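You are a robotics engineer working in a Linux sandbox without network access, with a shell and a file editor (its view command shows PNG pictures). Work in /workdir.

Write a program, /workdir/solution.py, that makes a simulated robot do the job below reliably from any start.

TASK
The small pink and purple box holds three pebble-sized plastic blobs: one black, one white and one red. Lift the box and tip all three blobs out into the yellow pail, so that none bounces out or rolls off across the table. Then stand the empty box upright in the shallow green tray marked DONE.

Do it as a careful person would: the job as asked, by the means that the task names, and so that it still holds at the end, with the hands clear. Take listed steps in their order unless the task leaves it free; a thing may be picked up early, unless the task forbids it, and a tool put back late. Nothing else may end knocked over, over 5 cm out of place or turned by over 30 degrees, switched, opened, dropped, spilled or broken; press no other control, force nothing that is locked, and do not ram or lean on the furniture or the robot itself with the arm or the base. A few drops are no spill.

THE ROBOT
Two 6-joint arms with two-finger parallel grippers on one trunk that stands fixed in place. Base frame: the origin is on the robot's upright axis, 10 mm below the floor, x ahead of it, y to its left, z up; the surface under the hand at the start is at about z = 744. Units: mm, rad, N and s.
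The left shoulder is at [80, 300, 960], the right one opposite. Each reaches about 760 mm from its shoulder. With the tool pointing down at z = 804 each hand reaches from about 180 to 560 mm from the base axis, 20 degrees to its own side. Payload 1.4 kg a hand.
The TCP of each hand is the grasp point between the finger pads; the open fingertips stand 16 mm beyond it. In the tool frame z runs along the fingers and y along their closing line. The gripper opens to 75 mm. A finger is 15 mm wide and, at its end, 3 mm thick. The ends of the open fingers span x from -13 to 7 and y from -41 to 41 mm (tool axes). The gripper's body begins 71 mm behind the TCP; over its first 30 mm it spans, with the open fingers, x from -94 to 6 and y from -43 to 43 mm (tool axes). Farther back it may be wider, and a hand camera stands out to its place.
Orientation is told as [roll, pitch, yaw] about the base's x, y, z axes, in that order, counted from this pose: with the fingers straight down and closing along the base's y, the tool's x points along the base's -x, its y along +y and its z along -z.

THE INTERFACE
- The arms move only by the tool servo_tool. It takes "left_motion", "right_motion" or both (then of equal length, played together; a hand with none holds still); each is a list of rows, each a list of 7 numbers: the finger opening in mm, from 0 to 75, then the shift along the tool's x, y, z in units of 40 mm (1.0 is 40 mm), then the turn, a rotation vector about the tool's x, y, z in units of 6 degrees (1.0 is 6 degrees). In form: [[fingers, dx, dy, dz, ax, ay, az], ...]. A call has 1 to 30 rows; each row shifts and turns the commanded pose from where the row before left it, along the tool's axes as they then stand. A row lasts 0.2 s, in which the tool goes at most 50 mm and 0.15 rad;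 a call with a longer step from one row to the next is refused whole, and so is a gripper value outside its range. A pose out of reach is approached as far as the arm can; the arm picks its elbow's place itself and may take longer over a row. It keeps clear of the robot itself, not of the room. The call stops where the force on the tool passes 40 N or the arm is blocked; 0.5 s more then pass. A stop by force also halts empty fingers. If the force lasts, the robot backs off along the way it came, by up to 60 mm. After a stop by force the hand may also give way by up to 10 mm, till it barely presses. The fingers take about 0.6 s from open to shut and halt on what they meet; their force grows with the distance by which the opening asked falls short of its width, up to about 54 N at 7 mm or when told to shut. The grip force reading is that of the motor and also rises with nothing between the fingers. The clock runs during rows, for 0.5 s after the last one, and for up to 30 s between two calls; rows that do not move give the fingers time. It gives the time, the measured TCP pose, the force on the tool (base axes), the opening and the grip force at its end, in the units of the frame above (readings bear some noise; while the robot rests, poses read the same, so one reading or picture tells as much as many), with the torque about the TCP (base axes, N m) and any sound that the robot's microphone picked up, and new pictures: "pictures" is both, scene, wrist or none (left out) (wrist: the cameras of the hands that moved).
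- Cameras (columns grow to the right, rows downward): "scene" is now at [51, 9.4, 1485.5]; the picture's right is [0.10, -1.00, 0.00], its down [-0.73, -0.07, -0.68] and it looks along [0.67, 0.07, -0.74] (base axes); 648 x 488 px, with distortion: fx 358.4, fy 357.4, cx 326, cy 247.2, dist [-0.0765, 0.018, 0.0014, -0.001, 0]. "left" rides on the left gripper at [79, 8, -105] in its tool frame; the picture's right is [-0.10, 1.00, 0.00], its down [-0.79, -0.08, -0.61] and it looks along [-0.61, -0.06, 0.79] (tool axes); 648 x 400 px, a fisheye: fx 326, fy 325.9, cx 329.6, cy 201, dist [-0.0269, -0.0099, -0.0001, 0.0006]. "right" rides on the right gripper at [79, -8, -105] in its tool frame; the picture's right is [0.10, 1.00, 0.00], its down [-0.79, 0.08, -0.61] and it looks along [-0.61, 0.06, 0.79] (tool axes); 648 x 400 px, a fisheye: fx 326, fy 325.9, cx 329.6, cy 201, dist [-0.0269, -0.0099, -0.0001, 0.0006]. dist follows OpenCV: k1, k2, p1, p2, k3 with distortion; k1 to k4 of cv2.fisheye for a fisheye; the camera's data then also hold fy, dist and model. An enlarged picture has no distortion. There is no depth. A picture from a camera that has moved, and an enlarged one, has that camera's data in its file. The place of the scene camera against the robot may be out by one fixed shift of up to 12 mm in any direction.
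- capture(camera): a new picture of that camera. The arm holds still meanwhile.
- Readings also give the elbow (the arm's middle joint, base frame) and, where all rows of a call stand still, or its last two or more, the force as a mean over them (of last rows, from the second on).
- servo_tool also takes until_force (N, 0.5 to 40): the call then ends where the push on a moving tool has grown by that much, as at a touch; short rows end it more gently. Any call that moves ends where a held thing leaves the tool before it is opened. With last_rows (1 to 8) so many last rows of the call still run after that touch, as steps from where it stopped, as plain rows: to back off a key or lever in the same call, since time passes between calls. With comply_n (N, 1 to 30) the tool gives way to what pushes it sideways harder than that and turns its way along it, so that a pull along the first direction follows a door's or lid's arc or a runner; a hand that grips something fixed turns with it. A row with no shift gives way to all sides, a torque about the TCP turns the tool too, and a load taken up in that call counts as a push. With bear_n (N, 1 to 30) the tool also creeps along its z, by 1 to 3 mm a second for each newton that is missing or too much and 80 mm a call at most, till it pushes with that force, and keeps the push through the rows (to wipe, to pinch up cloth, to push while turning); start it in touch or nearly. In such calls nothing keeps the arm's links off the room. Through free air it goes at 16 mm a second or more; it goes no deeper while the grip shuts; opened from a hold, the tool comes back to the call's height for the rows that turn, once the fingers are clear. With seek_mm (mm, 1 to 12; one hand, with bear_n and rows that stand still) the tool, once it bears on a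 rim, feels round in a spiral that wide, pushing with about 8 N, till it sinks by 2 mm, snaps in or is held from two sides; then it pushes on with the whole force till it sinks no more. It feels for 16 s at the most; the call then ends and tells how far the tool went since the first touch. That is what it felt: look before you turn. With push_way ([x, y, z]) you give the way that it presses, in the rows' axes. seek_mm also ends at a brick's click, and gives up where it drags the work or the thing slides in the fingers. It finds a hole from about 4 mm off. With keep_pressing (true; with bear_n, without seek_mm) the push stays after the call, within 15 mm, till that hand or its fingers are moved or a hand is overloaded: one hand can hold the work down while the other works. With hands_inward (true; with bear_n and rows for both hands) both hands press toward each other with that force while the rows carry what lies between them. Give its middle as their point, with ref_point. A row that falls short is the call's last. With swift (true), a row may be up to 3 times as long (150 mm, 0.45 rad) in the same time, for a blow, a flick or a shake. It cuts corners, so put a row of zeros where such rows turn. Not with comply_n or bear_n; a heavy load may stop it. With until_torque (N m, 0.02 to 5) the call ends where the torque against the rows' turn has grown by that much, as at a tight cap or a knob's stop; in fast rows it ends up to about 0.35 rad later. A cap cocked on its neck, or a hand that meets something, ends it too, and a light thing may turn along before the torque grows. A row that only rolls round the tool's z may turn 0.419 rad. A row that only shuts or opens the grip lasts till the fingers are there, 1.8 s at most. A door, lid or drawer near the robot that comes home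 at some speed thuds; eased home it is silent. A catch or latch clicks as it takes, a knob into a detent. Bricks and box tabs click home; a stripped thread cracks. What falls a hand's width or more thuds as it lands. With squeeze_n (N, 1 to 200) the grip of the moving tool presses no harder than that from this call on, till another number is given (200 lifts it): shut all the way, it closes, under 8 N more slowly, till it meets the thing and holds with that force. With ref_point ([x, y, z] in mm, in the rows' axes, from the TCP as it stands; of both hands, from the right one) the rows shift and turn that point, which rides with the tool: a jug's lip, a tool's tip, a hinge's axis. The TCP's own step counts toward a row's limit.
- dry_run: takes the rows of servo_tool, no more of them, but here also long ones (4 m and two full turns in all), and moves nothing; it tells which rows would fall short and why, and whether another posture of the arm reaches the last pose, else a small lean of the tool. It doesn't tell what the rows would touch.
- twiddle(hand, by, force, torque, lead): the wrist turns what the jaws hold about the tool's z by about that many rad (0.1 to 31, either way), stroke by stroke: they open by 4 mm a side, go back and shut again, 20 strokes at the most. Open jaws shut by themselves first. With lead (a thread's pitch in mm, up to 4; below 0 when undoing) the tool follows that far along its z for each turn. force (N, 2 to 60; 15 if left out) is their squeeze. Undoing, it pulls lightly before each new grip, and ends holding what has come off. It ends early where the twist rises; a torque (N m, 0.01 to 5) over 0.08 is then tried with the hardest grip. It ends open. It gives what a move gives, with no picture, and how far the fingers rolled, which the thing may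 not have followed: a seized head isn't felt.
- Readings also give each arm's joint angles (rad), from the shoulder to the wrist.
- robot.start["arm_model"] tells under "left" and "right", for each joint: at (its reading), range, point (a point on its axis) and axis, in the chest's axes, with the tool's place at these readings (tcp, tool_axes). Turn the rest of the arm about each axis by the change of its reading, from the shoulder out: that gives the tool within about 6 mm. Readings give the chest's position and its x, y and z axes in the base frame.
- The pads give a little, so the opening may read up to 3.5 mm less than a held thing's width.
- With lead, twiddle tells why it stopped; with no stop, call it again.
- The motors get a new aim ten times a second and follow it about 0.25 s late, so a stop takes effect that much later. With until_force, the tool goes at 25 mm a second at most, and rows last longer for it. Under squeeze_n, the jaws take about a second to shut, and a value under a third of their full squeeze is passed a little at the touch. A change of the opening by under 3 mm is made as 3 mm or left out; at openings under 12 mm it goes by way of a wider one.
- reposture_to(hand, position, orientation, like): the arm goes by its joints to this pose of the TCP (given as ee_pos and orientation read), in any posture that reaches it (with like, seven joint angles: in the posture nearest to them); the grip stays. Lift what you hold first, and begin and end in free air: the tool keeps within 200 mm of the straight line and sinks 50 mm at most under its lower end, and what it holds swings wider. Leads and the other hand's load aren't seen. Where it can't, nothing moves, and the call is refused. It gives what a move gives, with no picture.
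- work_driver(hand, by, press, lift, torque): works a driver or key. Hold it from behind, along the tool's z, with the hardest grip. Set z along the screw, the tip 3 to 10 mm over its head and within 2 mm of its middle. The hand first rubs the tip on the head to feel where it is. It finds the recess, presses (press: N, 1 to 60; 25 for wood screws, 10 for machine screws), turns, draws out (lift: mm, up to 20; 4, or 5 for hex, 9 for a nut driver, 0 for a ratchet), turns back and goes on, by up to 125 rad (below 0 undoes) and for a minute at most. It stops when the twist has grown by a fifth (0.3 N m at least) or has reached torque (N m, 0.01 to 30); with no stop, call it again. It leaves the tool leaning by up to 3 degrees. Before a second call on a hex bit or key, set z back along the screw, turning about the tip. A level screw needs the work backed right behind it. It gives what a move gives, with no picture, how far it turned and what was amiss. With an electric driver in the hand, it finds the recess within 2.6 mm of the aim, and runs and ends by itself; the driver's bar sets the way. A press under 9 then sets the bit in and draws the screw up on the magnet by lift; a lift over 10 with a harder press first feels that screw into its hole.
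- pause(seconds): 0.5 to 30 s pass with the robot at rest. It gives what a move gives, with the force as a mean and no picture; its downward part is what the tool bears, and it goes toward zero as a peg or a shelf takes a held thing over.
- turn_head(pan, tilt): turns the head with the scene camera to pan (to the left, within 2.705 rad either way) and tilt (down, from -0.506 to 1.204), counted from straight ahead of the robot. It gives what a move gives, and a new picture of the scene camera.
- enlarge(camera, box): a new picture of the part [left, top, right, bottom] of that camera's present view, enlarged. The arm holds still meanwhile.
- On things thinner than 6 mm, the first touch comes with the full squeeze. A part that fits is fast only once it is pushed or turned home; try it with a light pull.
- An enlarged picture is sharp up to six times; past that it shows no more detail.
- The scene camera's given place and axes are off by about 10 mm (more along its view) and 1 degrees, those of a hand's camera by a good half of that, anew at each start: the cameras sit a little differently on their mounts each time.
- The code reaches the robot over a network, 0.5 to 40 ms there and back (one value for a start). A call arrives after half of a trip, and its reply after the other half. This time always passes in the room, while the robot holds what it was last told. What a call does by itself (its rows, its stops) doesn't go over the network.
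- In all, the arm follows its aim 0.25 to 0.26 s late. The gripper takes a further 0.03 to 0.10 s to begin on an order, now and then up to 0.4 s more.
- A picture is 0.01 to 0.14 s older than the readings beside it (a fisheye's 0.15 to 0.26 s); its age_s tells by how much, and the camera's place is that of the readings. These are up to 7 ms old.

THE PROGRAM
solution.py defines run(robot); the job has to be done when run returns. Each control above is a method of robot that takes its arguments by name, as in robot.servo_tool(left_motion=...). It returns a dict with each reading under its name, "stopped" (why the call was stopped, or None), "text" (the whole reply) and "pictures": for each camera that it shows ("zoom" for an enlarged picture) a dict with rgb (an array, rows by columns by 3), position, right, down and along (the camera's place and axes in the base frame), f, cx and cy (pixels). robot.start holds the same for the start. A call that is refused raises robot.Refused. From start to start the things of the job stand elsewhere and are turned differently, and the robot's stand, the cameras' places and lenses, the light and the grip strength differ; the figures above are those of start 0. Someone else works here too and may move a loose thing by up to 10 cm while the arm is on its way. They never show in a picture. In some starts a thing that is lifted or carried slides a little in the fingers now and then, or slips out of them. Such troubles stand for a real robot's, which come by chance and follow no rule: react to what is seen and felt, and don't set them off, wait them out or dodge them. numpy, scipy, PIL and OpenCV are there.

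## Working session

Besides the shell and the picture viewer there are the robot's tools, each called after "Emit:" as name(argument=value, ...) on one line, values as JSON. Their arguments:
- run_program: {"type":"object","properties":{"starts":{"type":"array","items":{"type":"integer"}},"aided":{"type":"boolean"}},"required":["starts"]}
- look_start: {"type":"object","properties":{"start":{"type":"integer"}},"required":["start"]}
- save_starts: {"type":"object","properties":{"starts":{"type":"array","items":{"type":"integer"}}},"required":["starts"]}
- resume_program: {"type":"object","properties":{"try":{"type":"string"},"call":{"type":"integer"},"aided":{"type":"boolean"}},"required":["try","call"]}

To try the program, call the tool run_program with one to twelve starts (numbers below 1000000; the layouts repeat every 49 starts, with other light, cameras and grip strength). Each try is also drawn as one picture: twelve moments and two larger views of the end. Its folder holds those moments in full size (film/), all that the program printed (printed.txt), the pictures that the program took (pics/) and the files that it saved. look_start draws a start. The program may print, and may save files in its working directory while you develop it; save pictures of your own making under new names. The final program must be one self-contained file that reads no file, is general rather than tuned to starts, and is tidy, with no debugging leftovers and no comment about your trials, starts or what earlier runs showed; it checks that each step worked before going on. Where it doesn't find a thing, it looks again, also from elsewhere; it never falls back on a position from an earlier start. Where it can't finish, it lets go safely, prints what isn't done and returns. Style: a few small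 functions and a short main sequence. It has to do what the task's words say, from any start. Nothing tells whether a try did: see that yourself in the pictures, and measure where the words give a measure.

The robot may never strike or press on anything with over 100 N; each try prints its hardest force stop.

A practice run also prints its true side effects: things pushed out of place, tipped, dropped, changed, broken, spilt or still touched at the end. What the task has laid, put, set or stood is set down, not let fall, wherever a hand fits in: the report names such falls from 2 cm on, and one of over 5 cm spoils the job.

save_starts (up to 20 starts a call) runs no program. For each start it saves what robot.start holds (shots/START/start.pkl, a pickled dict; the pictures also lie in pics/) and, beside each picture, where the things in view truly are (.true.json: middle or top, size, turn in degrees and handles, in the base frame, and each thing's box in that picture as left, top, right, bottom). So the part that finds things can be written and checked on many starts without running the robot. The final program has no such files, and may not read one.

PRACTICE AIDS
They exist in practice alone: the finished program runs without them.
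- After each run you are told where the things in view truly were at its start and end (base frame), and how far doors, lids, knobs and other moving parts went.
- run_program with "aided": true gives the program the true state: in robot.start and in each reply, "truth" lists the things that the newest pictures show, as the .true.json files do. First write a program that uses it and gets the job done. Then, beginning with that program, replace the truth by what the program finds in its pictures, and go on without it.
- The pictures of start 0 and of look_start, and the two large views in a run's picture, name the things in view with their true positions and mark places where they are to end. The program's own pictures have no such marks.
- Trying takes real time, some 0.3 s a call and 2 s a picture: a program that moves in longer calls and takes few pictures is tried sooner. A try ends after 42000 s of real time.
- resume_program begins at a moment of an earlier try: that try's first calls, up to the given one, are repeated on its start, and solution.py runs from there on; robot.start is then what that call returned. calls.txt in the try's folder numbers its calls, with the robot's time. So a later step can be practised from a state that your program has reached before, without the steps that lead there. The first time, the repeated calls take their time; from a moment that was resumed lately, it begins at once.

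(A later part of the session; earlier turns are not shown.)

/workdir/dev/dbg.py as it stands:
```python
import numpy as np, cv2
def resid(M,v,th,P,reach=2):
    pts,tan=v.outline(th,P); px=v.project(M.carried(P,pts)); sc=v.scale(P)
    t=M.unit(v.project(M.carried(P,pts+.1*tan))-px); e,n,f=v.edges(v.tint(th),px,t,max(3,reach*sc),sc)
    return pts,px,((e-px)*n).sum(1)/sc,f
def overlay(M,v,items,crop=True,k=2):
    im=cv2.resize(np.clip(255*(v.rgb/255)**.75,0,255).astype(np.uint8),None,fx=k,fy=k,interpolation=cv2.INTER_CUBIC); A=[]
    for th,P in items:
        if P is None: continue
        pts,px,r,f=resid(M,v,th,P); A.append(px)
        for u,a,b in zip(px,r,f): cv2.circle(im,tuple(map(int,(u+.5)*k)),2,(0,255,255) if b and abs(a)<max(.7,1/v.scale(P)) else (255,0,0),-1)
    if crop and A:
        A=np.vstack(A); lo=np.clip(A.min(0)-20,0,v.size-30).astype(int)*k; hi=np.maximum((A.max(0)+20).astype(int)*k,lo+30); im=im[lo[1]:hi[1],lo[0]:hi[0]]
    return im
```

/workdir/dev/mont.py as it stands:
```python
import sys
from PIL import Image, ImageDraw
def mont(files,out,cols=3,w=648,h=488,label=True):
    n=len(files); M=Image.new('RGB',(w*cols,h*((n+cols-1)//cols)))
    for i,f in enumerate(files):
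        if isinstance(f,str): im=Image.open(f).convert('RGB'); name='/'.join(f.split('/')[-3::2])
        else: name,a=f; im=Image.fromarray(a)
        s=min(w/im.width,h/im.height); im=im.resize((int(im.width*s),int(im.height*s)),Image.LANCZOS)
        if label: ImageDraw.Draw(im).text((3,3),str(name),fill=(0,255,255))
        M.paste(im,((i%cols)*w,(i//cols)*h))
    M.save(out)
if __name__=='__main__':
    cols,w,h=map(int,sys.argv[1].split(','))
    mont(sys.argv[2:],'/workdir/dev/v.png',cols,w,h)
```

```bash
cd /workdir && cat dev/p2.py
```

```text
# ---------------------------------------------------------------- the arms

class Setback(Exception):
    """A step did not work; look again and retry it."""


class NotSeen(Setback):
    """A hand's camera does not show the thing where it should be."""


SIDE = {"left": 1, "right": -1}
DOWN = np.diag([-1.0, 1.0, -1.0])
UPPER_ARM, FOREARM, ELBOW_BEND, WRIST_LINK = 264.0, 252.2, 0.2402, 74.0
WRIST = np.array([-44.0, 0.0, -166.3])
OPEN = 75
# Balls (x, y, z, radius) that enclose the hand with its camera, and the box.
HAND_BALLS = np.array([(86, 0, -114, 20), (45, 0, -116, 10), (-44, 0, -110, 35), (-44, 0, -166, 38), (-80, 0, -95, 18)]
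                      + [(x, side * y, z, r) for side in (1, -1) for x, y, z, r in
                         ((-85, 48, -64, 13), (-3, 48, -58, 14), (-44, 44, -42, 15), (0, 38, 6, 6))], float)
BOX_BALLS = grid([-29, 0, 29], [-16, 16], [-9, -29], [11.0])


def tool_pose(place):
    """Pose of the tool from x, y, z, yaw, roll and its forward lean."""
    return frame(place[..., :3], about(2, place[..., 3]) @ about(0, place[..., 4]) @ about(1, -place[..., 5]) @ DOWN)


def tool_place(pose):
    return np.r_[pose[:3, 3], Rotation.from_matrix(pose[:3, :3] @ DOWN).as_euler("ZXY") * [1, 1, -1]]


def grip(lean):
    """The tool in the box's axes, across its width, with the fingers leaning that many degrees forward."""
    return tool_pose(np.array([0, 0, np.interp(lean, [-35, -20, 0], [-4, -10, -12]), 0, 0, lean * DEG]))


def shoulder(hand):
    return np.array([60.0, 300.0 * SIDE[hand], 960.0])


def posture(hand, tool):
    """For tool poses: the joints' slack (1 is ample, 0 a limit), the wrist motor's balls, the shoulder's angle."""
    wrist = carried(tool, [WRIST])[..., 0, :]
    x, y, z = np.moveaxis(wrist - shoulder(hand), -1, 0)
    swing = np.arctan2(y, x)
    axes = about(2, -swing) @ tool[..., :3, :3]
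    sideways = np.arcsin(np.clip(axes[..., 1, 2], -1, 1))
    link = np.arctan2(axes[..., 0, 2], axes[..., 2, 2]) % (2 * np.pi)
    out, up = np.hypot(x, y) - 20 - WRIST_LINK * np.sin(link), z - WRIST_LINK * np.cos(link)
    stretch = np.hypot(out, up)
    bend = np.arccos(np.clip((stretch ** 2 - UPPER_ARM ** 2 - FOREARM ** 2) / (2 * UPPER_ARM * FOREARM), -1, 1))
    raised = np.arctan2(out, up) - np.arctan2(FOREARM * np.sin(bend), UPPER_ARM + FOREARM * np.cos(bend))
    pitch = link - raised - bend - ELBOW_BEND
    hinge = about(1, link)[..., 0]
    roll = np.arctan2((axes[..., 1] * hinge).sum(-1), (axes[..., 0] * hinge).sum(-1))
    slack = np.stack([(515 - stretch) / 30, (stretch - 150) / 50, (1.53 - abs(pitch)) / 0.15,
                      (1.4 - abs(sideways)) / 0.3, (2.05 - abs(roll)) / 0.25, (1.6 - abs(swing)) / 0.2], -1)
    motor = (about(2, swing) @ -hinge[..., None])[..., 0]
    return slack, wrist[..., None, :] + motor[..., None, :] * [[40], [75]], raised


def friction_lag(hand, before, after):
    """Where the shoulder's friction leaves the tool, from its aim, at the end of a move between two places."""
    last_bit = (after - before) / max(np.linalg.norm((after - before) * np.repeat([1, 300], 3)) / 40, 1)
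    sense = np.sign(np.diff(posture(hand, tool_pose(np.array([after - last_bit, after])))[2]))
    reach = after[:3] - shoulder(hand)
    return -0.012 * sense * np.cross(unit(np.cross(UP, reach)), reach)


class Arm:
    """One arm with its camera. Its poses are in terms of its own readings."""

    def __init__(self, robot, hand):
        self.robot, self.hand, self.reading = robot, hand, robot.start
        self.aim, self.lag = self.pose(), np.zeros(3)
        self.fingers = OPEN
        self.load = self.lean = None  # the box in tool axes, and the lean of the grip on it
        self.offset = np.zeros(3)  # from the scene camera's places to this arm's
        self.mount, self.mount_fit = np.eye(4), 0.35  # corrects the camera's place on the tool
        self.white = View(robot.start["pictures"][hand]).white
        self.calibrate(robot.start["pictures"][hand])

    def pose(self):
        turn = Rotation.from_euler("xyz", self.reading[self.hand + "_orientation"]).as_matrix()
        return frame(self.reading[self.hand + "_ee_pos"], turn @ DOWN)

    def grips_box(self):
        return 44 < self.reading[self.hand + "_opening"] < 54

    def send(self, steps, **options):
        """Play steps: shifts in mm and turns in rad, in tool axes."""
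        rows = np.c_[[self.fingers] * len(steps), steps / np.repeat([40, 6 * DEG], 3)].tolist()
        for first in range(0, len(rows), 30):
            self.reading = self.robot.servo_tool(**{self.hand + "_motion": rows[first:first + 30]}, **options)
            if self.load is not None and not self.grips_box():
                self.aim, self.load = self.pose(), None
                raise Setback("the box slipped out of the fingers")
            if self.reading["stopped"]:
                self.aim = self.pose()
                raise Setback(self.reading["stopped"])

    def follow(self, places, speed):
        """Go through the places at that many mm a row, easing in and out."""
        places = np.array([tool_place(self.pose()), *places])
        lag = friction_lag(self.hand, *places[-2:])
        places[0], self.lag = tool_place(shifted(self.aim, lag - self.lag)), lag
        legs = np.diff(places, axis=0)
        lengths = np.maximum(np.linalg.norm(legs[:, :3], axis=1), 300 * np.linalg.norm(legs[:, 3:], axis=1))
        marks = np.r_[0, np.cumsum(lengths + 1e-6)]
        count = int(marks[-1] / speed) + 3
        paces = np.minimum(np.minimum(np.arange(count), np.arange(count)[::-1]) + 1, 3)
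        stops = np.r_[0, np.cumsum(paces)] * marks[-1] / paces.sum()
        poses = tool_pose(np.stack([np.interp(stops, marks, column) for column in places.T], -1))
        steps = np.linalg.inv(poses[:-1]) @ poses[1:]
        self.aim = poses[-1]
        self.send(np.c_[steps[:, :3, 3], Rotation.from_matrix(steps[:, :3, :3]).as_rotvec()])
        distance, angle = apart(self.aim, self.pose())
        if distance > 40 or angle > 10 * DEG:
            self.aim = self.pose()
            raise Setback(f"the {self.hand} arm fell short")
        # The soft joints rest off their aim; the next move makes up for most of that.
        self.aim = tool_pose(0.3 * tool_place(self.aim) + 0.7 * tool_place(self.pose()))

    def move(self, pose, speed=15, within=None):
        """Go straight to the pose; with `within`, correct until the readings are that many mm from it."""
        for _ in range(4):
            self.follow([tool_place(pose)], speed)
            if within is None or apart(pose, self.pose())[0] < within:
                return

    def set_fingers(self, opening):
        self.fingers = opening
        self.send(np.zeros((5, 6)), squeeze_n=25)

    def calibrate(self, picture):
        """Learn how the camera sits on the tool from where it sees the open fingers."""
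        if self.mount_fit < 0.9 and self.reading[self.hand + "_opening"] > OPEN - 1:
            view = View(picture, self.white)
            guess = view.search(FINGERS, self.pose(), (26, 26, 0), 2)
            seen, fit = view.refine(FINGERS, guess, (8, 8, 8, 0.008, 0.008, 0.008), (5, 4, 3, 2, 2))
            if fit > self.mount_fit:
                self.mount, self.mount_fit = np.linalg.inv(seen) @ self.pose(), fit
            dbg("mount " + self.hand, view, FINGERS, seen, fit, self.pose())  #D

    def look(self):
        self.send(np.zeros((1, 6)), pictures="wrist")
        picture = self.reading["pictures"][self.hand]
        self.calibrate(picture)
        view = View(picture, self.white, self.pose() @ self.mount @ np.linalg.inv(self.pose()))
        if self.load is not None:
            self.check_load(view)
            view.hidden |= view.cover(corners(BOX, self.pose() @ self.load), 10)
        return view

    def check_load(self, view):
        """Measure how the box lies in the fingers, if it no longer lies as it did."""
        box = self.pose() @ self.load
        _, old_fit = view.refine(HELD_BOX, box, (0.3, 0.3, 0.3, 0.005, 0.005, 0.005), (2, 2))
        dbg("load0", view, HELD_BOX, _, old_fit, box)  #D
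        if old_fit < 0.8:
            guess = view.search(HELD_BOX, box, (24, 3, 24), 3, range(-20, 21, 10), axis=1)
            seen, fit = view.refine(HELD_BOX, guess, (5, 1.5, 5, 0.02, 0.1, 0.02))
            dbg("load1", view, HELD_BOX, seen, fit, box)  #D
            if fit > max(0.5, old_fit + 0.15):
                self.load = np.linalg.inv(self.pose()) @ seen

    def holds_well(self):
        slid, turned = apart(np.linalg.inv(self.load), grip(self.lean))
        return slid < 9 and turned < 8 * DEG

    def holding_at(self, box):
        """The tool pose that brings the held box to that pose."""
        return box @ np.linalg.inv(self.load)


# ---------------------------------------------------------------- the table and what is on it

CELL = 4
MAP_X, MAP_Y = np.arange(180, 920, CELL), np.arange(-640, 640, CELL)
BLOCKED = 100.0


def penalty(slack):
    """Cost of the slacks along the last axis: none when ample, prohibitive below zero."""
    return (3 * np.clip(1 - slack, 0, None) ** 2 + BLOCKED * (slack < 0)).sum(-1)


def cells(points):
    return (points[..., 1::-1] - [MAP_Y[0], MAP_X[0]]) / CELL


def look_up(chart, points):
    index = np.clip(np.rint(cells(points)).astype(int), 0, [len(MAP_Y) - 1, len(MAP_X) - 1])
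    return chart[index[..., 1], index[..., 0]]


def distance_to(mask):
    return CELL * cv2.distanceTransform(np.uint8(~mask), cv2.DIST_L2, 5)


class Room:
    """What the scene camera tells: where the things stand and where the table is bare."""

    def __init__(self, robot):
        self.robot, self.poses = robot, {}
        self.view = self.bare = self.clutter = None

    def update(self, reply, things):
        """Note where the picture shows the things; gives those that it shows."""
        self.view = View(reply["pictures"]["scene"])
        seen = []
        for thing in things:
            pose, fit = self.view.find(thing, TABLE, (30, 30, 15, 0.01, 0.01, 0.3))
            dbg("scene", self.view, thing, pose, fit, self.poses.get(thing))  #D
            if fit > 0.6:
                sight = pose[:3, 3] - self.view.eye
                place = self.view.eye + sight * (TABLE + thing.height - self.view.eye[2]) / sight[2]
                self.poses[thing] = frame(place, about(2, np.arctan2(pose[1, 0], pose[0, 0])))
                seen.append(thing)
        return seen

    def glance(self, things):
        return self.update(self.robot.capture(camera="scene"), things)

    def survey(self, things):
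        """Find the things, turning the head until all are seen, and chart the table."""
        missing = set(things)
        for pan, tilt in ((0.05, 0.98), (0.4, 0.9), (-0.4, 0.9), (0.0, 1.1)):
            missing -= set(self.update(self.robot.turn_head(pan=pan, tilt=tilt), things))
            if not missing:
                return self.chart(things)
        raise Setback("cannot see the " + " or the ".join(thing.name for thing in missing))

    def chart(self, things):
        """Chart how far each place is from anything but bare table, and from large unknown things."""
        pixels = self.view.project(grid(MAP_X, MAP_Y, [TABLE])).reshape(len(MAP_X), len(MAP_Y), 2)
        top = np.log(cv2.GaussianBlur(sample(self.view.rgb, pixels), (0, 0), 1) + 12)
        light = top.mean(2)
        coloured = (np.ptp(top, axis=2) > 0.2) & (light < np.log(235))
        edged = np.hypot(*np.gradient(light)) > 0.09
        plain = cv2.morphologyEx(np.uint8(~coloured & ~edged & self.view.shows(pixels)), cv2.MORPH_OPEN, np.ones((5, 5)))
        labels = cv2.connectedComponents(plain)[1]
        ring = 75 * about(2, np.arange(0, 360, 10) * DEG)[..., 0]
        beside = np.concatenate([look_up(labels, self.poses[thing][:3, 3] + ring) for thing in things])
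        table = np.isin(labels, np.flatnonzero(np.bincount(beside) > 4)) & (labels > 0)
        known = np.zeros_like(table)
        for thing in things:
            known |= sample(self.view.cover(corners(thing, self.poses[thing]), 4), pixels) > 0
        beyond_edge = np.maximum.accumulate(cv2.dilate(np.uint8(table), np.ones((1, 101))), axis=0)
        beyond_edge = cv2.erode(beyond_edge, np.ones((31, 1))) > 0
        unknown = np.uint8(~table & beyond_edge & ~known)
        self.bare = distance_to(~table)
        self.clutter = distance_to(cv2.morphologyEx(unknown, cv2.MORPH_OPEN, np.ones((13, 13))) > 0)
        self.top = top  #D

    def place(self, arm, thing):
        """Where the thing is for that arm."""
        return shifted(self.poses[thing], arm.offset)

    def beside(self, thing, points):
        """How far the points are from the thing, seen from above."""
        local = ((points - self.poses[thing][:3, 3]) @ self.poses[thing][:3, :3])[..., :2]
        if thing is PAIL:
            return np.linalg.norm(local, axis=-1) - PAIL.radius
        return np.linalg.norm(np.maximum(np.abs(local) - ((100, 50) if thing is TRAY else (38, 25)), 0), axis=-1)

    def strain(self, arm, tool, avoid, load=None):
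        """Cost of tool poses: nearness to the joints' limits, the table, clutter and the things to avoid."""
        slack, motor, _ = posture(arm.hand, tool)
        balls, radii = [motor, carried(tool, HAND_BALLS[:, :3])], [38, 38, *HAND_BALLS[:, 3]]
        if load is not None:
            balls, radii = balls + [carried(tool @ load, BOX_BALLS[:, :3])], [*radii, *BOX_BALLS[:, 3]]
        balls = np.concatenate(balls, -2) - arm.offset
        heights = balls[..., 2] - TABLE

        def gap(beside, height):
            return (np.hypot(np.maximum(beside, 0), np.maximum(heights - height, 0)) - radii).min(-1, keepdims=True)

        cost = penalty(slack) + penalty(gap(0, 0) / 12) + 4 * penalty(gap(look_up(self.clutter, balls), 90).clip(0) / 30)
        for thing in avoid:
            room = gap(self.beside(thing, balls), thing.height)
            cost += 4 * penalty(room.clip(0) / 30) if thing is TRAY else penalty(room / 45)
        return cost

    def route(self, arm, goal, avoid):
        """Places along an easy way to the goal: up, across by a detour if need be, and down."""
        start, end = tool_place(arm.aim), tool_place(goal)
        detours = np.arange(-180, 181, 60)
        dx, dy, rise, turned, leaned = grid(detours, detours, [0, 35, 70, 120, 160], [0.1, 0.5, 0.9], [0.2, 0.7]).T
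        paths = start + np.array([0, 0, 0.5, 1, 1])[:, None] * (end - start) * np.ones((len(dx), 1, 1))
        paths[:, 2, :2] += np.c_[dx, dy]
        paths[:, 2, 3::2] = start[3::2] + np.c_[turned, leaned] * (end - start)[3::2]
        paths[:, 1:4, 2] = np.maximum(paths[:, 1:4, 2], min(start[2], end[2]) + rise[:, None])
        legs = np.diff(paths, axis=1)
        leg, share = np.divmod(np.r_[0.5, np.arange(1, 3.1, 0.125), 3.5], 1)
        probes = paths[:, leg.astype(int)] + share[:, None] * legs[:, leg.astype(int)]
        strains = self.strain(arm, tool_pose(probes), avoid, arm.load)
        lengths = np.linalg.norm(legs * np.repeat([1, 100], 3), axis=-1).sum(1)
        best = np.argmin(strains.max(1) + 3 * strains.mean(1) + lengths / 300)
        log("route", arm.hand, dx[best], dy[best], rise[best], turned[best], leaned[best], strains[best].max().round(1))  #D
        if strains[best].max() > strains[best, [0, -1]].max() + BLOCKED / 2:
            raise Setback(f"no clear way for the {arm.hand} arm")
        return paths[best, 1:]


# ---------------------------------------------------------------- choosing grips and places

Way = namedtuple("Way", "cost arm lean box")  # a grip, and the pose of the box at which it is used
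POURING_LEANS = (-35, -30, -25, -20)
CARRYING_LEANS = (0, 10, 20, 30)
LOOK_HEIGHT = 70
LIP = np.array([-37.0, 0.0, 0.0])
# Stations of the pour: tilt in degrees, and mm of the lip past the pail's middle and above its rim.
# The blobs slide out backward, toward the hand, so the lip goes past the middle.
APPROACH = ((72, -45, 55), (82, 5, 30), (90, 21, 18))
POUR = tuple((tilt, 21, np.interp(tilt, [92, 104], [15, 10])) for tilt in (*range(92, 115, 2), 117, 120))
RETREAT = ((105, 20, 25), (88, 0, 40), (68, -60, 55))
TRAY_LOOKOUT = frame([-65, 0, 60])  # from the box's seat: from here the hand's camera sees the tray's near end


def cheapest(ways):
    return min(ways, key=lambda way: way.cost)


def tipping(hand, load, pail, station):
    """The tool's pose at a station of the pour. While no blob can fall yet, a stretched arm stays short of it."""
    tilt, past, above = station
    lips = grid(past - np.arange(0, max(3 * (99 - tilt), 1), 3), [0], [above])
    tools = pail @ frame(lips, about(1, -tilt * DEG)) @ frame(-LIP) @ np.linalg.inv(load)
    return tools[np.minimum(posture(hand, tools)[0][:, 0], 0.5).argmax()]


def faced_pail(room, arm):
    """The pail's pose for that arm, with its x axis pointing away from the shoulder."""
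    middle = room.place(arm, PAIL)[:3, 3]
    x, y, _ = middle - shoulder(arm.hand)
    return frame(middle, about(2, np.arctan2(y, x)))


def grip_costs(room, arm, lean, boxes, avoid=(PAIL, TRAY)):
    """Cost of taking or leaving the box at these poses with this grip."""
    tool = boxes @ grip(lean)
    return room.strain(arm, tool, avoid) + room.strain(arm, shifted(tool, LOOK_HEIGHT * UP), avoid) + abs(lean - 12) / 50


def ways_to_pour(room, arms):
    ways = []
    for arm, lean in product(arms, POURING_LEANS):
        load = np.linalg.inv(grip(lean))
        tools = np.array([tipping(arm.hand, load, faced_pail(room, arm), station) for station in APPROACH + POUR])
        ways.append(Way(room.strain(arm, tools, (PAIL, TRAY)).max(), arm, lean, tools[0] @ load))
    return ways


def ways_to_stow(room, arms):
    along, yaw = grid(np.arange(-40, 41, 10), np.arange(0, 360, 10)).T
    askew = np.interp(np.abs((yaw + 90) % 180 - 90), [0, 10, 20, 30, 70, 80, 90], [0, 0.6, 2.5, 8, 8, 4, 2.5])
    ways = []
    for arm in arms:
        boxes = room.place(arm, TRAY) @ frame(along[:, None] * [1, 0, 0] + 11 * UP, about(2, yaw * DEG))
        for lean in CARRYING_LEANS:
            costs = grip_costs(room, arm, lean, boxes, (PAIL,)) + askew + (along / 40) ** 2
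            costs += room.strain(arm, boxes @ TRAY_LOOKOUT @ grip(lean), (PAIL,))
            ways.append(Way(costs.min(), arm, lean, boxes[costs.argmin()]))
    return ways


def way_to_take(room, arm, lean, box=None):
    """The better of the two ways round to take the standing box with this grip."""
    boxes = (room.place(arm, BOX) if box is None else box) @ frame([0, 0, 0], about(2, np.array([0, np.pi])))
    costs = grip_costs(room, arm, lean, boxes)
    return Way(costs.min(), arm, lean, boxes[costs.argmin()])


def way_to_relay(room, firsts, seconds):
    """The first grip and bare place where the box is best left for one of the second grips."""
    spots = grid(np.arange(260, 640, 15), np.arange(-330, 400, 15), [TABLE + BOX.height])
    space = np.min([look_up(room.bare, spots), room.beside(PAIL, spots), room.beside(TRAY, spots)], 0) - BOX.radius - 12
    if space.max() <= 0:
        raise Setback("no bare place on the table to change the grip")
    spots, cramped = spots[space > 0], penalty(space[space > 0, None, None] / 40)
    boxes = frame(spots[:, None], about(2, np.arange(0, 360, 15) * DEG))

    def costs(way):
        here = shifted(boxes, way.arm.offset)
        trip = np.linalg.norm(here[..., :2, 3] - way.box[:2, 3], axis=-1)
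        return way.cost + grip_costs(room, way.arm, way.lean, here) + (trip / 400) ** 2

    onward = np.min([costs(way) for way in sorted(seconds, key=lambda way: way.cost)[:4]], axis=0)
    onward = np.minimum(onward, np.roll(onward, 12, axis=1)) + cramped
    ways = []
    for way in sorted(firsts, key=lambda way: way.cost)[:3]:
        total = costs(way) + onward
        ways.append(way._replace(cost=total.min(), box=shifted(boxes.reshape(-1, 4, 4)[total.argmin()], way.arm.offset)))
    return cheapest(ways)
```

```bash
cd /workdir && cat dev/p3.py dev/pd.py
```

```text
# ---------------------------------------------------------------- the steps of the job

def park(arm):
    """Lift the hand clear and draw it back to its own side, out of the scene camera's way."""
    if arm.load is None and arm.fingers != OPEN:
        arm.set_fingers(OPEN)
    here, lean = tool_place(arm.aim), 6 if arm.load is None else max(arm.lean, -10)
    rest = np.array([250, 400 * SIDE[arm.hand], 940, 0.45 * SIDE[arm.hand], 0, lean * DEG])
    if np.linalg.norm(here[:3] - rest[:3]) > 30:
        lifted = np.r_[here[:2], max(here[2], TABLE + 100), here[3:]]
        drawn = np.r_[here[:2] + 60 * unit(shoulder(arm.hand)[:2] - here[:2]), max(here[2] + 20, TABLE + 170), here[3:]]
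        arm.follow([lifted, drawn, rest], 40 if arm.load is None else 25)


def spot(view, thing, guess, span):
    """The thing's exact pose in a hand's picture, at most `span` mm from the guess."""
    turns = (0,) if thing is PAIL else (-thing.yaw_step, 0, thing.yaw_step)
    near = view.search(thing, guess, (span, span, min(span, 20)), max(2, span // 9), turns)
    pose, fit = view.refine(thing, near, (10, 10, 10, 0.05, 0.05, 0.2 * (thing is not PAIL) + 0.001), (8, 5, 3, 2, 2))
    dbg(thing.name, view, thing, pose, fit, guess)  #D
    if fit < 0.5:
        raise NotSeen(f"the {thing.name} is not where it was")
    return pose


def take(room, way):
    """Come over the standing box, aim with the hand's camera, grip it and lift it a little."""
    arm, hold = way.arm, grip(way.lean)
    arm.follow(room.route(arm, shifted(way.box @ hold, LOOK_HEIGHT * UP), (BOX, PAIL, TRAY)), 35)
    box = spot(arm.look(), BOX, way.box, 45)
    for _ in range(3):
        arm.move(box @ shifted(hold, 38 * UP), within=3)
        box, before = spot(arm.look(), BOX, box, 18), box
        if apart(box, before)[0] < 6:
            break
    arm.offset += (box - way.box)[:3, 3] * [0.7, 0.7, 1]
    arm.move(box @ hold, speed=8, within=2.5)
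    arm.set_fingers(0)
    if not arm.grips_box():
        raise Setback("the fingers missed the box")
    arm.load, arm.lean = np.linalg.inv(hold), way.lean
    arm.move(shifted(arm.pose(), 25 * UP), speed=8, within=8)
    arm.look()


def lower_and_release(room, arm, box):
    """Lower the box until it stands, open the fingers and lift them off it."""
    tool = arm.holding_at(box)
    arm.move(shifted(tool, 12 * UP), speed=5)
    arm.send(np.zeros((14, 6)), bear_n=3, push_way=(-UP @ tool[:3, :3]).tolist())
    arm.aim = shifted(arm.pose(), -10 * UP)
    log("touch", (arm.pose() - tool)[:3, 3], arm.reading[arm.hand + "_force"])  #D
    arm.move(arm.pose())
    room.poses[BOX] = shifted(box, -arm.offset)
    box, arm.load = arm.pose() @ arm.load, None
    arm.set_fingers(64)
    arm.move(shifted(arm.pose(), LOOK_HEIGHT * UP), speed=12)
    arm.set_fingers(OPEN)
    return box


def set_down(room, way):
    arm = way.arm
    arm.follow(room.route(arm, shifted(arm.holding_at(way.box), 25 * UP), (PAIL, TRAY)), 25)
    arm.look()
    lower_and_release(room, arm, way.box)


def fetch(room, arms, ways_for):
    """Get the box into one of the grips that `ways_for` offers, changing the grip on the table if need be."""
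    for _ in range(8):
        holder = next((arm for arm in arms if arm.load is not None), None)
        room.glance((PAIL, TRAY) if holder else (BOX, PAIL, TRAY))
        ways = [way for way in ways_for(room, arms) if way.cost < BLOCKED]
        log("ways", [(w.arm.hand[0], w.lean, round(float(w.cost), 1)) for w in ways])  #D
        if not ways:
            raise Setback("neither arm reaches there")
        if holder:
            for way in ways:
                if way.arm is holder and way.lean == holder.lean and holder.holds_well():
                    return way
            set_down(room, way_to_relay(room, [Way(0, holder, holder.lean, holder.pose())], ways))
            continue
        direct = [way_to_take(room, way.arm, way.lean) for way in ways]
        direct = cheapest(first._replace(cost=first.cost + way.cost) for first, way in zip(direct, ways))
        relay = way_to_relay(room, [way_to_take(room, arm, lean) for arm in arms for lean in CARRYING_LEANS], ways)
        way = direct if direct.cost < relay.cost + 6 else way_to_take(room, relay.arm, relay.lean)
        log("take", way.arm.hand, way.lean, round(way.cost, 1), "direct", round(direct.cost, 1), "relay", round(relay.cost, 1))  #D
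        if way.cost > BLOCKED:
            raise Setback("neither hand can get at the box")
        for arm in arms:
            if arm is not way.arm:
                park(arm)
        take(room, way)
    raise Setback("could not get a fitting grip on the box")


def empty_box(room, arms):
    way = fetch(room, arms, ways_to_pour)
    arm = way.arm
    arm.follow(room.route(arm, arm.holding_at(way.box), (PAIL, TRAY)), 20)
    pail = spot(arm.look(), PAIL, faced_pail(room, arm), 45)
    for station in APPROACH[1:]:
        arm.move(tipping(arm.hand, arm.load, pail, station), speed=10, within=4)
        pail = spot(arm.look(), PAIL, pail, 18)
    for number, station in enumerate(POUR):
        arm.move(tipping(arm.hand, arm.load, pail, station), speed=6)
        log("lip", station, carried(np.linalg.inv(pail) @ arm.pose() @ arm.load, [LIP])[0])  #D
        if number % 3 == 2:
            with suppress(NotSeen):
                pail = spot(arm.look(), PAIL, pail, 6)
    arm.follow([tool_place(tipping(arm.hand, arm.load, pail, station)) for station in RETREAT], 12)
    view = arm.look()
    dbg("empty", view, BOX, arm.pose() @ arm.load, 1, None)  #D


def stow_box(room, arms):
    way = fetch(room, arms, ways_to_stow)
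    arm, tray = way.arm, room.place(way.arm, TRAY)
    seat = np.linalg.inv(tray) @ way.box
    arm.follow(room.route(arm, arm.holding_at(way.box @ TRAY_LOOKOUT), (PAIL, TRAY)), 25)
    tray = spot(arm.look(), TRAY, tray, 45)
    arm.move(arm.holding_at(tray @ shifted(seat, 42 * UP)), speed=10, within=4)
    tray = spot(arm.look(), TRAY, tray, 6)
    box = lower_and_release(room, arm, tray @ seat)
    seated = np.linalg.inv(tray) @ spot(arm.look(), BOX, box, 18)
    log("final", seated[:3, 3], np.arccos(seated[2, 2]) / DEG)  #D
    park(arm)
    room.survey((BOX, TRAY))
    log("final2", (np.linalg.inv(room.poses[TRAY]) @ room.poses[BOX])[:3, 3])  #D
    if seated[2, 2] < np.cos(10 * DEG) or seated[2, 3] > 20 or room.beside(TRAY, room.poses[BOX][:3, 3]) > 0:
        raise Setback("the box does not stand upright in the tray")


def take_stock(room, arms):
    """Draw the hands back and survey the table afresh."""
    for arm in arms:
        park(arm)
    room.survey((BOX, PAIL, TRAY) if all(arm.load is None for arm in arms) else (PAIL, TRAY))


def persevere(step, room, arms):
    """Try the step until it works, a few times at the most."""
    for attempt in range(5):
        try:
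            if attempt or not room.poses:
                take_stock(room, arms)
            step(room, arms)
            return True
        except (Setback, room.robot.Refused) as setback:
            print("Setback:", setback)
    return False


def run(robot):
    room, arms = Room(robot), [Arm(robot, hand) for hand in SIDE]
    if not persevere(empty_box, room, arms):
        print("Not done: the blobs are not all in the pail, and the box is not in the tray.")
    elif not persevere(stow_box, room, arms):
        print("Not done: the box is not standing in the tray.")


# ---- development harness
import pickle, traceback
np.set_printoptions(precision=1, suppress=True, linewidth=200)
_LOG, _REC, _CALLS, _LAST = [], [], [], {}
def log(*a): _LOG.append(f"[{len(_CALLS)}] " + " ".join(str(x) for x in a))
def dbg(tag, view, thing, pose, fit, guess):
    if pose is None: return log(tag, thing.name, "none")
    _REC.append((len(_CALLS), tag, thing.name, pose, fit, guess, view.eye, view.axes, view.white, view.pic, np.packbits(view.hidden)))
    d = "" if guess is None else f"d={pose[:3,3]-guess[:3,3]} r={Rotation.from_matrix(pose[:3,:3]@guess[:3,:3].T).as_rotvec()/DEG}"
    if tag == "load0" and fit >= .8: return
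    if tag != "scene" or guess is None or fit < .7 or apart(pose, guess)[0] > 25: log(tag, thing.name, pose[:3, 3], f"fit={fit:.2f}", d)
_vi = View.__init__
def _vinit(self, picture, *a, **k): self.pic = picture; _vi(self, picture, *a, **k)
View.__init__ = _vinit
class _Spy:
    def __init__(s, r): s._r = r; s.start = r.start; s.Refused = r.Refused
    def __getattr__(s, n):
        def f(**k):
            r = getattr(s._r, n)(**k)
            _CALLS.append((n, k, {a: b for a, b in r.items() if a not in ("pictures",)}))
            if r.get("stopped") and "until_force" not in k: log("STOPPED", r["stopped"])
            if r.get("heard"): log("HEARD", r["heard"])
            return r
        return f
_run = run
_print = print
def print(*a): log("PRINT", *a); _print(*a)
def run(robot):
    try: _run(_Spy(robot))
    except Exception: log(traceback.format_exc()); _print(_LOG[-1][-300:])
    open("log.txt", "w").write("\n".join(_LOG) + "\n"); pickle.dump((_REC, _CALLS), open("rec.pkl", "wb"))
```

```bash
cd /workdir && cat dev/sum.py dev/moved.py dev/show.py; python3 dev/sum.py 012; python3 dev/moved.py 012_start{7,8,12,13,14,15,16,17}
```

```text
"""one compact block per run"""
import sys,glob,re; sys.path.insert(0,'/workdir/dev')
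import numpy as np, sol as M
from show import load
for p in sys.argv[1:]:
  for d in sorted(glob.glob(f'/workdir/runs/{p}*'),key=lambda d:int(d.split('start')[1])):
    d=d.split('/')[-1]; R,C=load(d); T=open(f'/workdir/runs/{d}/log.txt').read().split('\n')
    takes=' '.join(l.split()[2][0]+l.split()[3]+'/'+l.split()[4] for l in T if '] take' in l)
    mf=lambda t:min([r[4] for r in R if r[1]==t] or [9])
    mo=[max(r[4] for r in R if r[1]=='mount '+h) for h in ('left','right')]
    print(f"{d}: {takes} | fit box {mf('box'):.2f} pail {mf('pail'):.2f} tray {mf('tray'):.2f} mount {mo[0]:.2f} {mo[1]:.2f} | touch",*[l.split('[')[2].split(']')[0].split()[2] for l in T if '] touch' in l],'| route',max([float(l.split()[-1]) for l in T if '] route' in l] or [0]))
    pail=None; L=[]
    for n,k,r in C:
        Tt={t['name']:t for t in r.get('truth',[])}; h='left' if 'left_motion' in k else 'right'
        if 'small pail' in Tt: pail=np.array(Tt['small pail']['centre'])+[0,0,50]
        b=Tt.get('small printed box')
        if b and pail is not None and b['tilt']>88:
            x,y,_=pail-M.shoulder(h); L.append([b['tilt'],*((np.array(b['centre'])-pail)@M.about(2,np.arctan2(y,x))+M.about(1,-b['tilt']*M.DEG)@[-37,0,19]),bool(r.get('heard'))])
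    if L:
        L=np.array(L); K=L[(L[:,0]>=100)&(L[:,0]<=114)]
        if len(K): print('   true lip',K[:,1:4].min(0).round().astype(int),K[:,1:4].max(0).round().astype(int),'zmin',int(L[:,3].min()),'max tilt',L[:,0].max(),'thuds',L[L[:,4]>0,0])
    for l in T:
        m=re.search(r'load1.*fit=(\S+) d=\[(.*?)\]',l)
        if re.search('PRINT|STOPPED|Error',l) or (m and float(m[1])>.6 and np.linalg.norm(np.array(m[2].split(),float))>7): print('   ',l[:130])
import sys; sys.path.insert(0,'/workdir/dev')
import numpy as np
from show import load
for d in sys.argv[1:]:
    R,C=load(d); last={}
    for i,(n,k,r) in enumerate(C,1):
        for t in r.get('truth',[]):
            if t['name'] in('small printed box','purge blob','doll shoe') or 'handle' in t['name']: continue
            c=np.array(t['centre']); L=last.setdefault(t['name'],[])
            m=[e for e in L if np.linalg.norm(e[1]-c)<(25 if t['name'] not in('small pail','print tray') else 130)]
            if not m: L.append([i,c]); continue
            if np.linalg.norm(m[0][1]-c)>=1: print(d,t['name'],'calls',m[0][0],i,c-m[0][1])
            m[0][:]=[i,c]
"""show.py cols,w,h crop run:tag[:call,call] ..."""
import sys,pickle,glob,numpy as np
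sys.path.insert(0,'/workdir/dev')
import sol as M
from dbg import overlay
from mont import mont
TH={t.name:t for t in (M.BOX,M.PAIL,M.TRAY,M.FINGERS)}
def load(d): return pickle.load(open(sorted(glob.glob(f'/workdir/runs/{d}/rec.pkl'))[-1],'rb'))
def view(rec):
    v=M.View(rec[9],rec[8]); v.eye,v.axes=rec[6],rec[7]
    if len(rec)>10: v.hidden=np.unpackbits(rec[10]).reshape(v.hidden.shape)
    return v
if __name__=='__main__':
    cols,w,h=map(int,sys.argv[1].split(',')); crop=int(sys.argv[2]); L=[]
    for a in sys.argv[3:]:
        p=a.split(':'); R,C=load(p[0])
        for r in R:
            if r[1].startswith(p[1]) and (len(p)<3 or str(r[0]) in p[2].split(',')):
                L.append((f'{p[0]} {r[0]} {r[1]} {r[4]:.2f}',overlay(M,view(r),[(M.HELD_BOX if r[1].startswith('load') else TH[r[2]],r[3])],crop=bool(crop))))
    mont(L,'/workdir/dev/v.png',cols,w,h)
012_start7: l20/0.2 l-25/1.2 l10/0.1 | fit box 0.96 pail 0.62 tray 0.98 mount 0.98 0.92 | touch -2.8 -2.4 -0.3 | route 0.5
   true lip [22 -1  6] [28  0 16] zmin 5 max tilt 120.0 thuds [105. 105.]
    [17] load1 box [558.1 285.1 808.3] fit=1.00 d=[-1.6 -6.   4.1] r=[-2.4  0.4 -0.2]
012_start8: l30/0.4 l30/0.4 l-25/1.4 r10/0.1 r20/0.4 | fit box 0.93 pail 0.66 tray 0.92 mount 0.77 0.90 | touch -0.5 10.9 0.9 | route 1.1
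   true lip [19  4  7] [20  5 17] zmin 1 max tilt 123.0 thuds []
    [15] load1 box [516.4 217.6 750. ] fit=1.00 d=[ 15.2  -4.5 -26.2] r=[ 2.3 25.3  0.4]
    [17] STOPPED stopped in row 4 (left hand): the held thing left the tool; the commanded pose is now the measured one
    [17] PRINT Setback: the box slipped out of the fingers
    [32] load1 box [508.1 217.9 753.5] fit=0.96 d=[ 12.5  -1.3 -23.1] r=[ 2.6 24.7  0.5]
    [113] STOPPED stopped in row 6 (right hand): the held thing left the tool; the commanded pose is now the measured one
    [113] PRINT Setback: the box slipped out of the fingers
012_start12: l30/1.3 l-35/1.0 r10/0.1 r10/0.1 | fit box 0.20 pail 0.66 tray 0.64 mount 0.99 0.99 | touch 5. -3.7 2.7 | route 0.5
   true lip [17 -4  0] [25  1 15] zmin 0 max tilt 121.0 thuds [104. 108.]
    [14] load1 box [499.6 304.6 766.9] fit=1.00 d=[ 22.1  -3.  -25.8] r=[-0.3 23.  -0.2]
    [75] PRINT Setback: the box is not where it was
012_start13: l20/0.2 l-30/0.9 r30/0.8 | fit box 0.83 pail 0.72 tray 0.86 mount 0.89 0.89 | touch 1. 0.7 1.9 | route 0.2
   true lip [16 -4 10] [22  2 14] zmin 6 max tilt 124.0 thuds [114.]
    [17] load1 box [489.1 329.6 794.8] fit=0.97 d=[ 6.4 -0.6 -7. ] r=[ 0.1 -2.4 -0. ]
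012_start14: l30/0.7 r-30/1.1 r10/0.1 r10/0.1 | fit box 0.97 pail 0.72 tray 0.65 mount 0.77 1.00 | touch 0.9 -0.7 -0.9 -1.8 | route 0.1
   true lip [22  2  7] [25  3 14] zmin 5 max tilt 124.0 thuds [114.]
    [13] load1 box [481.4 210.9 798.5] fit=0.91 d=[ 6.6 -1.5 -3.2] r=[-0.1  0.3 -0.4]
    [16] load1 box [404.4  -1.8 806.4] fit=0.99 d=[-7.1  7.6 -2. ] r=[-4.5 -4.4  0.3]
    [83] load1 box [ 469.9 -118.2  782. ] fit=1.00 d=[ -0.7   1.2 -18.5] r=[-1.4 -2.6 -0. ]
    [105] load1 box [ 380.8 -280.5  816.1] fit=0.99 d=[ -1.5   0.6 -28.1] r=[ -2.1 -14.   -0.8]
012_start15: l20/0.5 l20/0.2 r-25/1.7 r10/0.1 | fit box 0.99 pail 0.62 tray 0.66 mount 0.95 0.90 | touch 1.3 -1.4 -0.4 | route 104.6
   true lip [19  0  8] [25  2 16] zmin 7 max tilt 119.0 thuds [105. 103. 107.]
    [14] load1 box [468.2 294.3 776.2] fit=0.89 d=[ -1.1   0.3 -14.9] r=[-0.2 -2.6 -0. ]
    [16] STOPPED stopped in row 5 (left hand): the held thing left the tool; the commanded pose is now the measured one
    [16] PRINT Setback: the box slipped out of the fingers
    [33] load1 box [422.9  56.3 777. ] fit=1.00 d=[ -2.    5.  -25.5] r=[-4.8 -5.4  0.1]
012_start16: l20/0.2 l-30/0.9 l-30/0.9 r10/0.1 r10/0.1 | fit box 0.99 pail 0.67 tray 0.67 mount 1.00 0.90 | touch 0.7 8.7 3. -2.2 0.5 | route 0.2
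   true lip [17 -5  2] [28  1 14] zmin 1 max tilt 122.0 thuds [112.]
    [15] load1 box [433.6 119.7 791.5] fit=1.00 d=[ -4.3  -2.9 -21.5] r=[ 6.4 -5.6  0.8]
    [32] load1 box [430.2 126.4 789.2] fit=0.84 d=[ 2.1  1.5 -9.3] r=[-0.5  0.1 -0.1]
    [80] load1 box [549.4  12.2 910.1] fit=0.61 d=[-1.9  2.3 12.3] r=[11.3 20.2 -2.3]
    [88] load1 box [392.6  17.2 810.7] fit=0.86 d=[ -0.1  -0.5 -10. ] r=[-2.3  0.7 -0. ]
    [107] load1 box [384.9  24.2 788.2] fit=0.94 d=[ -1.8  -2.6 -12.4] r=[ 2.7 -1.1  0.2]
012_start17: l30/0.4 r-30/0.9 r20/0.3 | fit box 0.83 pail 0.56 tray 0.85 mount 0.87 0.93 | touch 1.8 -11.8 1. | route 0.2
   true lip [20  3 12] [23  5 16] zmin 2 max tilt 130.0 thuds [110.]
    [59] load1 box [485.8 173.7 892.9] fit=0.78 d=[-0.3  1.5  6.9] r=[-8.1  7.4 -0.5]
012_start7 small pail calls 53 54 [-1.  0.  0.]
012_start7 small pail calls 65 66 [1. 1. 0.]
012_start8 print tray calls 136 137 [1. 0. 0.]
012_start13 small pail calls 64 65 [1. 0. 0.]
012_start15 small pail calls 79 80 [2. 1. 0.]
012_start16 small pail calls 72 73 [ 0. -1.  0.]
012_start16 small pail calls 76 77 [0. 1. 0.]
```

```bash
cd /workdir && cat dev/calls.py dev/pour.py; python3 dev/calls.py 012_start8 8 17;  python3 dev/calls.py 012_start12 8 16; python3 dev/pour.py 012_start7 012_start16 012_start17
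```

```text
import pickle,sys,numpy as np,glob
np.set_printoptions(precision=1,suppress=True,linewidth=200)
d=sys.argv[1]; lo=int(sys.argv[2]) if len(sys.argv)>2 else 0; hi=int(sys.argv[3]) if len(sys.argv)>3 else 999
R,C=pickle.load(open(glob.glob(f'/workdir/runs/{d}/rec.pkl')[0],'rb'))
for i,(n,k,r) in enumerate(C,1):
    if not lo<=i<=hi: continue
    h='left' if 'left_motion' in k else 'right' if 'right_motion' in k else None
    if not h: print(i,n); continue
    m=np.array(k[h+'_motion'])
    tb=[t for t in r.get('truth',[]) if t['name']=='small printed box']
    print(i,h[0],len(m),'f',int(m[0,0]),np.array(r[h+'_ee_pos']),np.degrees(r[h+'_orientation']),'F',np.array(r[h+'_force']),'o',r[h+'_opening'],r[h+'_grasp_force'],(r['stopped'] or '')[11:17],r.get('heard') or '',tb[0]['centre'] if tb else '')
import sys,glob; sys.path.insert(0,'/workdir/dev')
import numpy as np, sol as M
from show import load
from fric import pose
for d in sys.argv[1:]:
    R,C=load(d); print(d); L=[r for r in R if r[1]=='pail']; E=[r for r in R if r[1]=='empty']
    pail=None
    for c in range(L[0][0],E[-1][0]-1):
        n,k,r=C[c-1]
        if 'truth' not in r: continue
        h='left' if 'left_motion' in k else 'right'
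        T={t['name']:t for t in r['truth']}
        if 'small pail' in T: pail=np.array(T['small pail']['centre'])+[0,0,50]
        if 'small printed box' not in T or pail is None: continue
        b=T['small printed box']; x,y,_=pail-M.shoulder(h); yaw=np.arctan2(y,x); t=b['tilt']
        if t<50: continue
        rel=(np.array(b['centre'])-pail)@M.about(2,yaw); lip=rel+M.about(1,-t*M.DEG)@[-37,0,19]
        P=[q for q in L if q[0]==c]; s=''
        if P:
            B=[q for q in R if q[0]==c and q[1].startswith('load')]; B=B if B[-1][4]>max(.5,B[0][4]+.15) else B[:1]
            s=f'LOOK pail-based {np.degrees(np.arccos(P[0][3][:3,2]@B[-1][3][:3,2])):.0f} reading {np.degrees(np.arccos(B[-1][3][2,2])):.0f} est lip {((M.carried(B[-1][3],[M.LIP])[0]-P[0][3][:3,3])@M.about(2,yaw)).round()}'
        if P or t>95: print(' ',c,'tilt',t,'lip',lip.round(),s,r.get('heard') or '')
8 l 3 f 75 [504.  216.1 779.4] [  0.4 -26.9  -7.2] F [-2.5 -0.7  0.7] o 74.9 0.1   [505.0, 217.0, 746.0]
9 l 1 f 75 [505.  215.8 780.9] [  0.4 -26.9  -7.2] F [-5.5  0.4  1.3] o 74.9 0.1   [505.0, 217.0, 746.0]
10 l 7 f 75 [506.4 219.3 748.5] [  0.4 -26.2  -6.6] F [-0.3  0.1  1.5] o 74.9 0.0   [505.0, 217.0, 746.0]
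11 l 3 f 75 [507.4 219.3 748.4] [  0.4 -26.5  -6.6] F [ 0.4 -0.7  1.3] o 74.9 0.0   [505.0, 217.0, 746.0]
12 l 3 f 75 [506.7 220.1 746.3] [  0.6 -26.5  -6.4] F [-0.3 -0.4  1.8] o 74.9 0.1   [505.0, 217.0, 746.0]
13 l 5 f 0 [505.  220.8 744.8] [  0.4 -26.5  -6.4] F [-1.   0.   1.1] o 49.7 22.6   [505.0, 217.0, 746.0]
14 l 7 f 0 [500.1 222.3 764.4] [  0.6 -24.5  -6.4] F [ 0.1 -0.7 -3.3] o 49.7 22.7   [500.0, 219.0, 765.0]
15 l 1 f 0 [500.1 222.3 764.3] [  0.6 -24.5  -6.4] F [ 0.1 -0.4 -3.3] o 49.7 22.2   [500.0, 219.0, 765.0]
16 capture
17 l 20 f 0 [499.  221.1 816.7] [  0.6 -25.1  -6.2] F [ 1.   1.  -0.1] o 9.6 0.1 row 4   [499.0, 219.0, 746.0]
8 l 3 f 75 [482.4 307.4 798.2] [  0.1 -25.5   0.7] F [-0.4  0.8 -1.3] o 75.0 0.0   [480.0, 311.0, 763.0]
9 l 3 f 75 [482.1 308.2 798.5] [  0.1 -25.4   0.7] F [ 2.1 -0.9 -1.9] o 75.0 0.0   [480.0, 311.0, 763.0]
10 l 1 f 75 [482.1 308.2 798.5] [  0.1 -25.4   0.7] F [ 2.   0.8 -1.7] o 75.0 0.1   [480.0, 311.0, 763.0]
11 l 8 f 75 [479.7 309.2 761. ] [  0.1 -26.5   0.7] F [ 0.8 -0.6  2.4] o 75.0 0.1   [480.0, 311.0, 763.0]
12 l 5 f 0 [479.7 308.5 759.9] [ -0.1 -26.8   0.7] F [-1.5  0.7  1.8] o 49.5 25.8   [479.0, 308.0, 763.0]
13 l 7 f 0 [476.6 307.5 780.7] [ -0.5 -25.7   0.7] F [-1.  -0.4 -3. ] o 49.5 25.6   [476.0, 307.0, 783.0]
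14 l 1 f 0 [476.6 307.5 780.7] [ -0.5 -25.7   0.7] F [ 1.4  0.2 -3.6] o 49.5 25.6   [476.0, 307.0, 783.0]
15 capture
16 l 27 f 0 [411.9 209.1 799.2] [  1.9 -52.4 -91.3] F [0.6 0.  1.5] o 49.5 26.0   [410.0, 209.0, 796.0]
012_start7
  41 tilt 70 lip [-54.  -5.  54.] LOOK pail-based 69 reading 73 est lip [-62.  -4.  52.] 
  44 tilt 83 lip [12. -2. 25.] LOOK pail-based 82 reading 86 est lip [ 8. -1. 27.] 
  47 tilt 91 lip [30. -1. 14.] LOOK pail-based 89 reading 94 est lip [26.  1. 17.] 
  49 tilt 96 lip [25. -0. 13.]  
  50 tilt 98 lip [25. -0. 12.]  
  51 tilt 98 lip [25. -0. 12.] LOOK pail-based 95 reading 101 est lip [23.  2. 14.] 
  52 tilt 100 lip [23. -0. 10.]  
  53 tilt 104 lip [28. -0. 16.]  
  54 tilt 105 lip [27. -0. 13.]  thud, thud
  55 tilt 105 lip [27. -0. 13.] LOOK pail-based 104 reading 109 est lip [26. -0. 16.] thud
  56 tilt 104 lip [22. -0.  6.]  
  57 tilt 108 lip [23. -1. 12.]  
  58 tilt 109 lip [23. -1. 10.]  
  59 tilt 109 lip [23. -1. 10.] LOOK pail-based 107 reading 113 est lip [23. -2. 12.] 
  60 tilt 112 lip [22. -1. 10.]  
  61 tilt 114 lip [23. -1. 10.]  
  62 tilt 116 lip [24. -1.  9.]  
  63 tilt 116 lip [24. -1.  9.] LOOK pail-based 115 reading 119 est lip [23. -1. 11.] 
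  64 tilt 118 lip [23. -1.  7.]  
  65 tilt 120 lip [23. -1.  6.]  
012_start16
  59 tilt 70 lip [-55.  -4.  56.] LOOK pail-based 72 reading 72 est lip [-55.   4.  53.] 
  61 tilt 80 lip [ 4. -6. 31.] LOOK pail-based 77 reading 80 est lip [ 3.  0. 31.] 
  64 tilt 92 lip [21. -2. 17.] LOOK pail-based 89 reading 92 est lip [15.  2. 19.] 
  65 tilt 96 lip [28. -0. 21.]  
  66 tilt 97 lip [27. -1. 17.]  
  67 tilt 98 lip [27. -2. 13.]  
  68 tilt 98 lip [27. -2. 13.] LOOK pail-based 96 reading 98 est lip [22.  3. 14.] 
  69 tilt 100 lip [24. -3.  9.]  
  70 tilt 104 lip [28. -5. 14.]  
  71 tilt 105 lip [25. -4.  9.]  
  72 tilt 105 lip [25. -4.  9.] LOOK pail-based 106 reading 105 est lip [25. -3. 12.] 
  73 tilt 102 lip [17. -3.  2.]  
  74 tilt 106 lip [25. -3. 11.]  
  75 tilt 107 lip [22. -1.  6.]  
  76 tilt 107 lip [22. -1.  6.] LOOK pail-based 105 reading 107 est lip [23. -2.  8.] 
  77 tilt 112 lip [22. -0.  9.]  thud
  78 tilt 114 lip [23.  1.  9.]  
  79 tilt 116 lip [23.  1. 10.]  
  80 tilt 116 lip [23.  1.  9.] LOOK pail-based 114 reading 116 est lip [23.  1. 11.] 
  81 tilt 119 lip [22.  3.  8.]  
  82 tilt 122 lip [22.  4. 10.]  
012_start17
  43 tilt 71 lip [-58.   6.  64.] LOOK pail-based 71 reading 72 est lip [-58.  11.  62.] 
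  45 tilt 83 lip [ 6. -1. 30.] LOOK pail-based 83 reading 84 est lip [ 7.  3. 29.] 
  47 tilt 89 lip [20. -0. 21.] LOOK pail-based 89 reading 90 est lip [18. -0. 22.] 
  50 tilt 96 lip [22.  3. 12.]  
  51 tilt 96 lip [22.  3. 12.] LOOK pail-based 96 reading 97 est lip [22.  1. 12.] 
  52 tilt 98 lip [20.  3. 12.]  
  53 tilt 101 lip [23.  4. 14.]  
  54 tilt 103 lip [23.  4. 13.]  
  55 tilt 103 lip [23.  4. 13.] LOOK pail-based 100 reading 104 est lip [22.  4. 13.] 
  56 tilt 106 lip [20.  5. 12.]  
  57 tilt 110 lip [23.  4. 16.]  thud, thud
  58 tilt 111 lip [21.  3. 13.]  
  59 tilt 111 lip [21.  3. 13.] LOOK pail-based 100 reading 101 est lip [17.  5. 19.] 
  60 tilt 121 lip [26. -0.  5.]  
  61 tilt 123 lip [27. -1.  6.]  
  62 tilt 125 lip [27. -1.  4.]  
  63 tilt 125 lip [27. -1.  4.] LOOK pail-based 114 reading 115 est lip [21. -1. 10.] 
  64 tilt 128 lip [25. -2.  5.]  
  65 tilt 130 lip [24.  0.  2.]  
```

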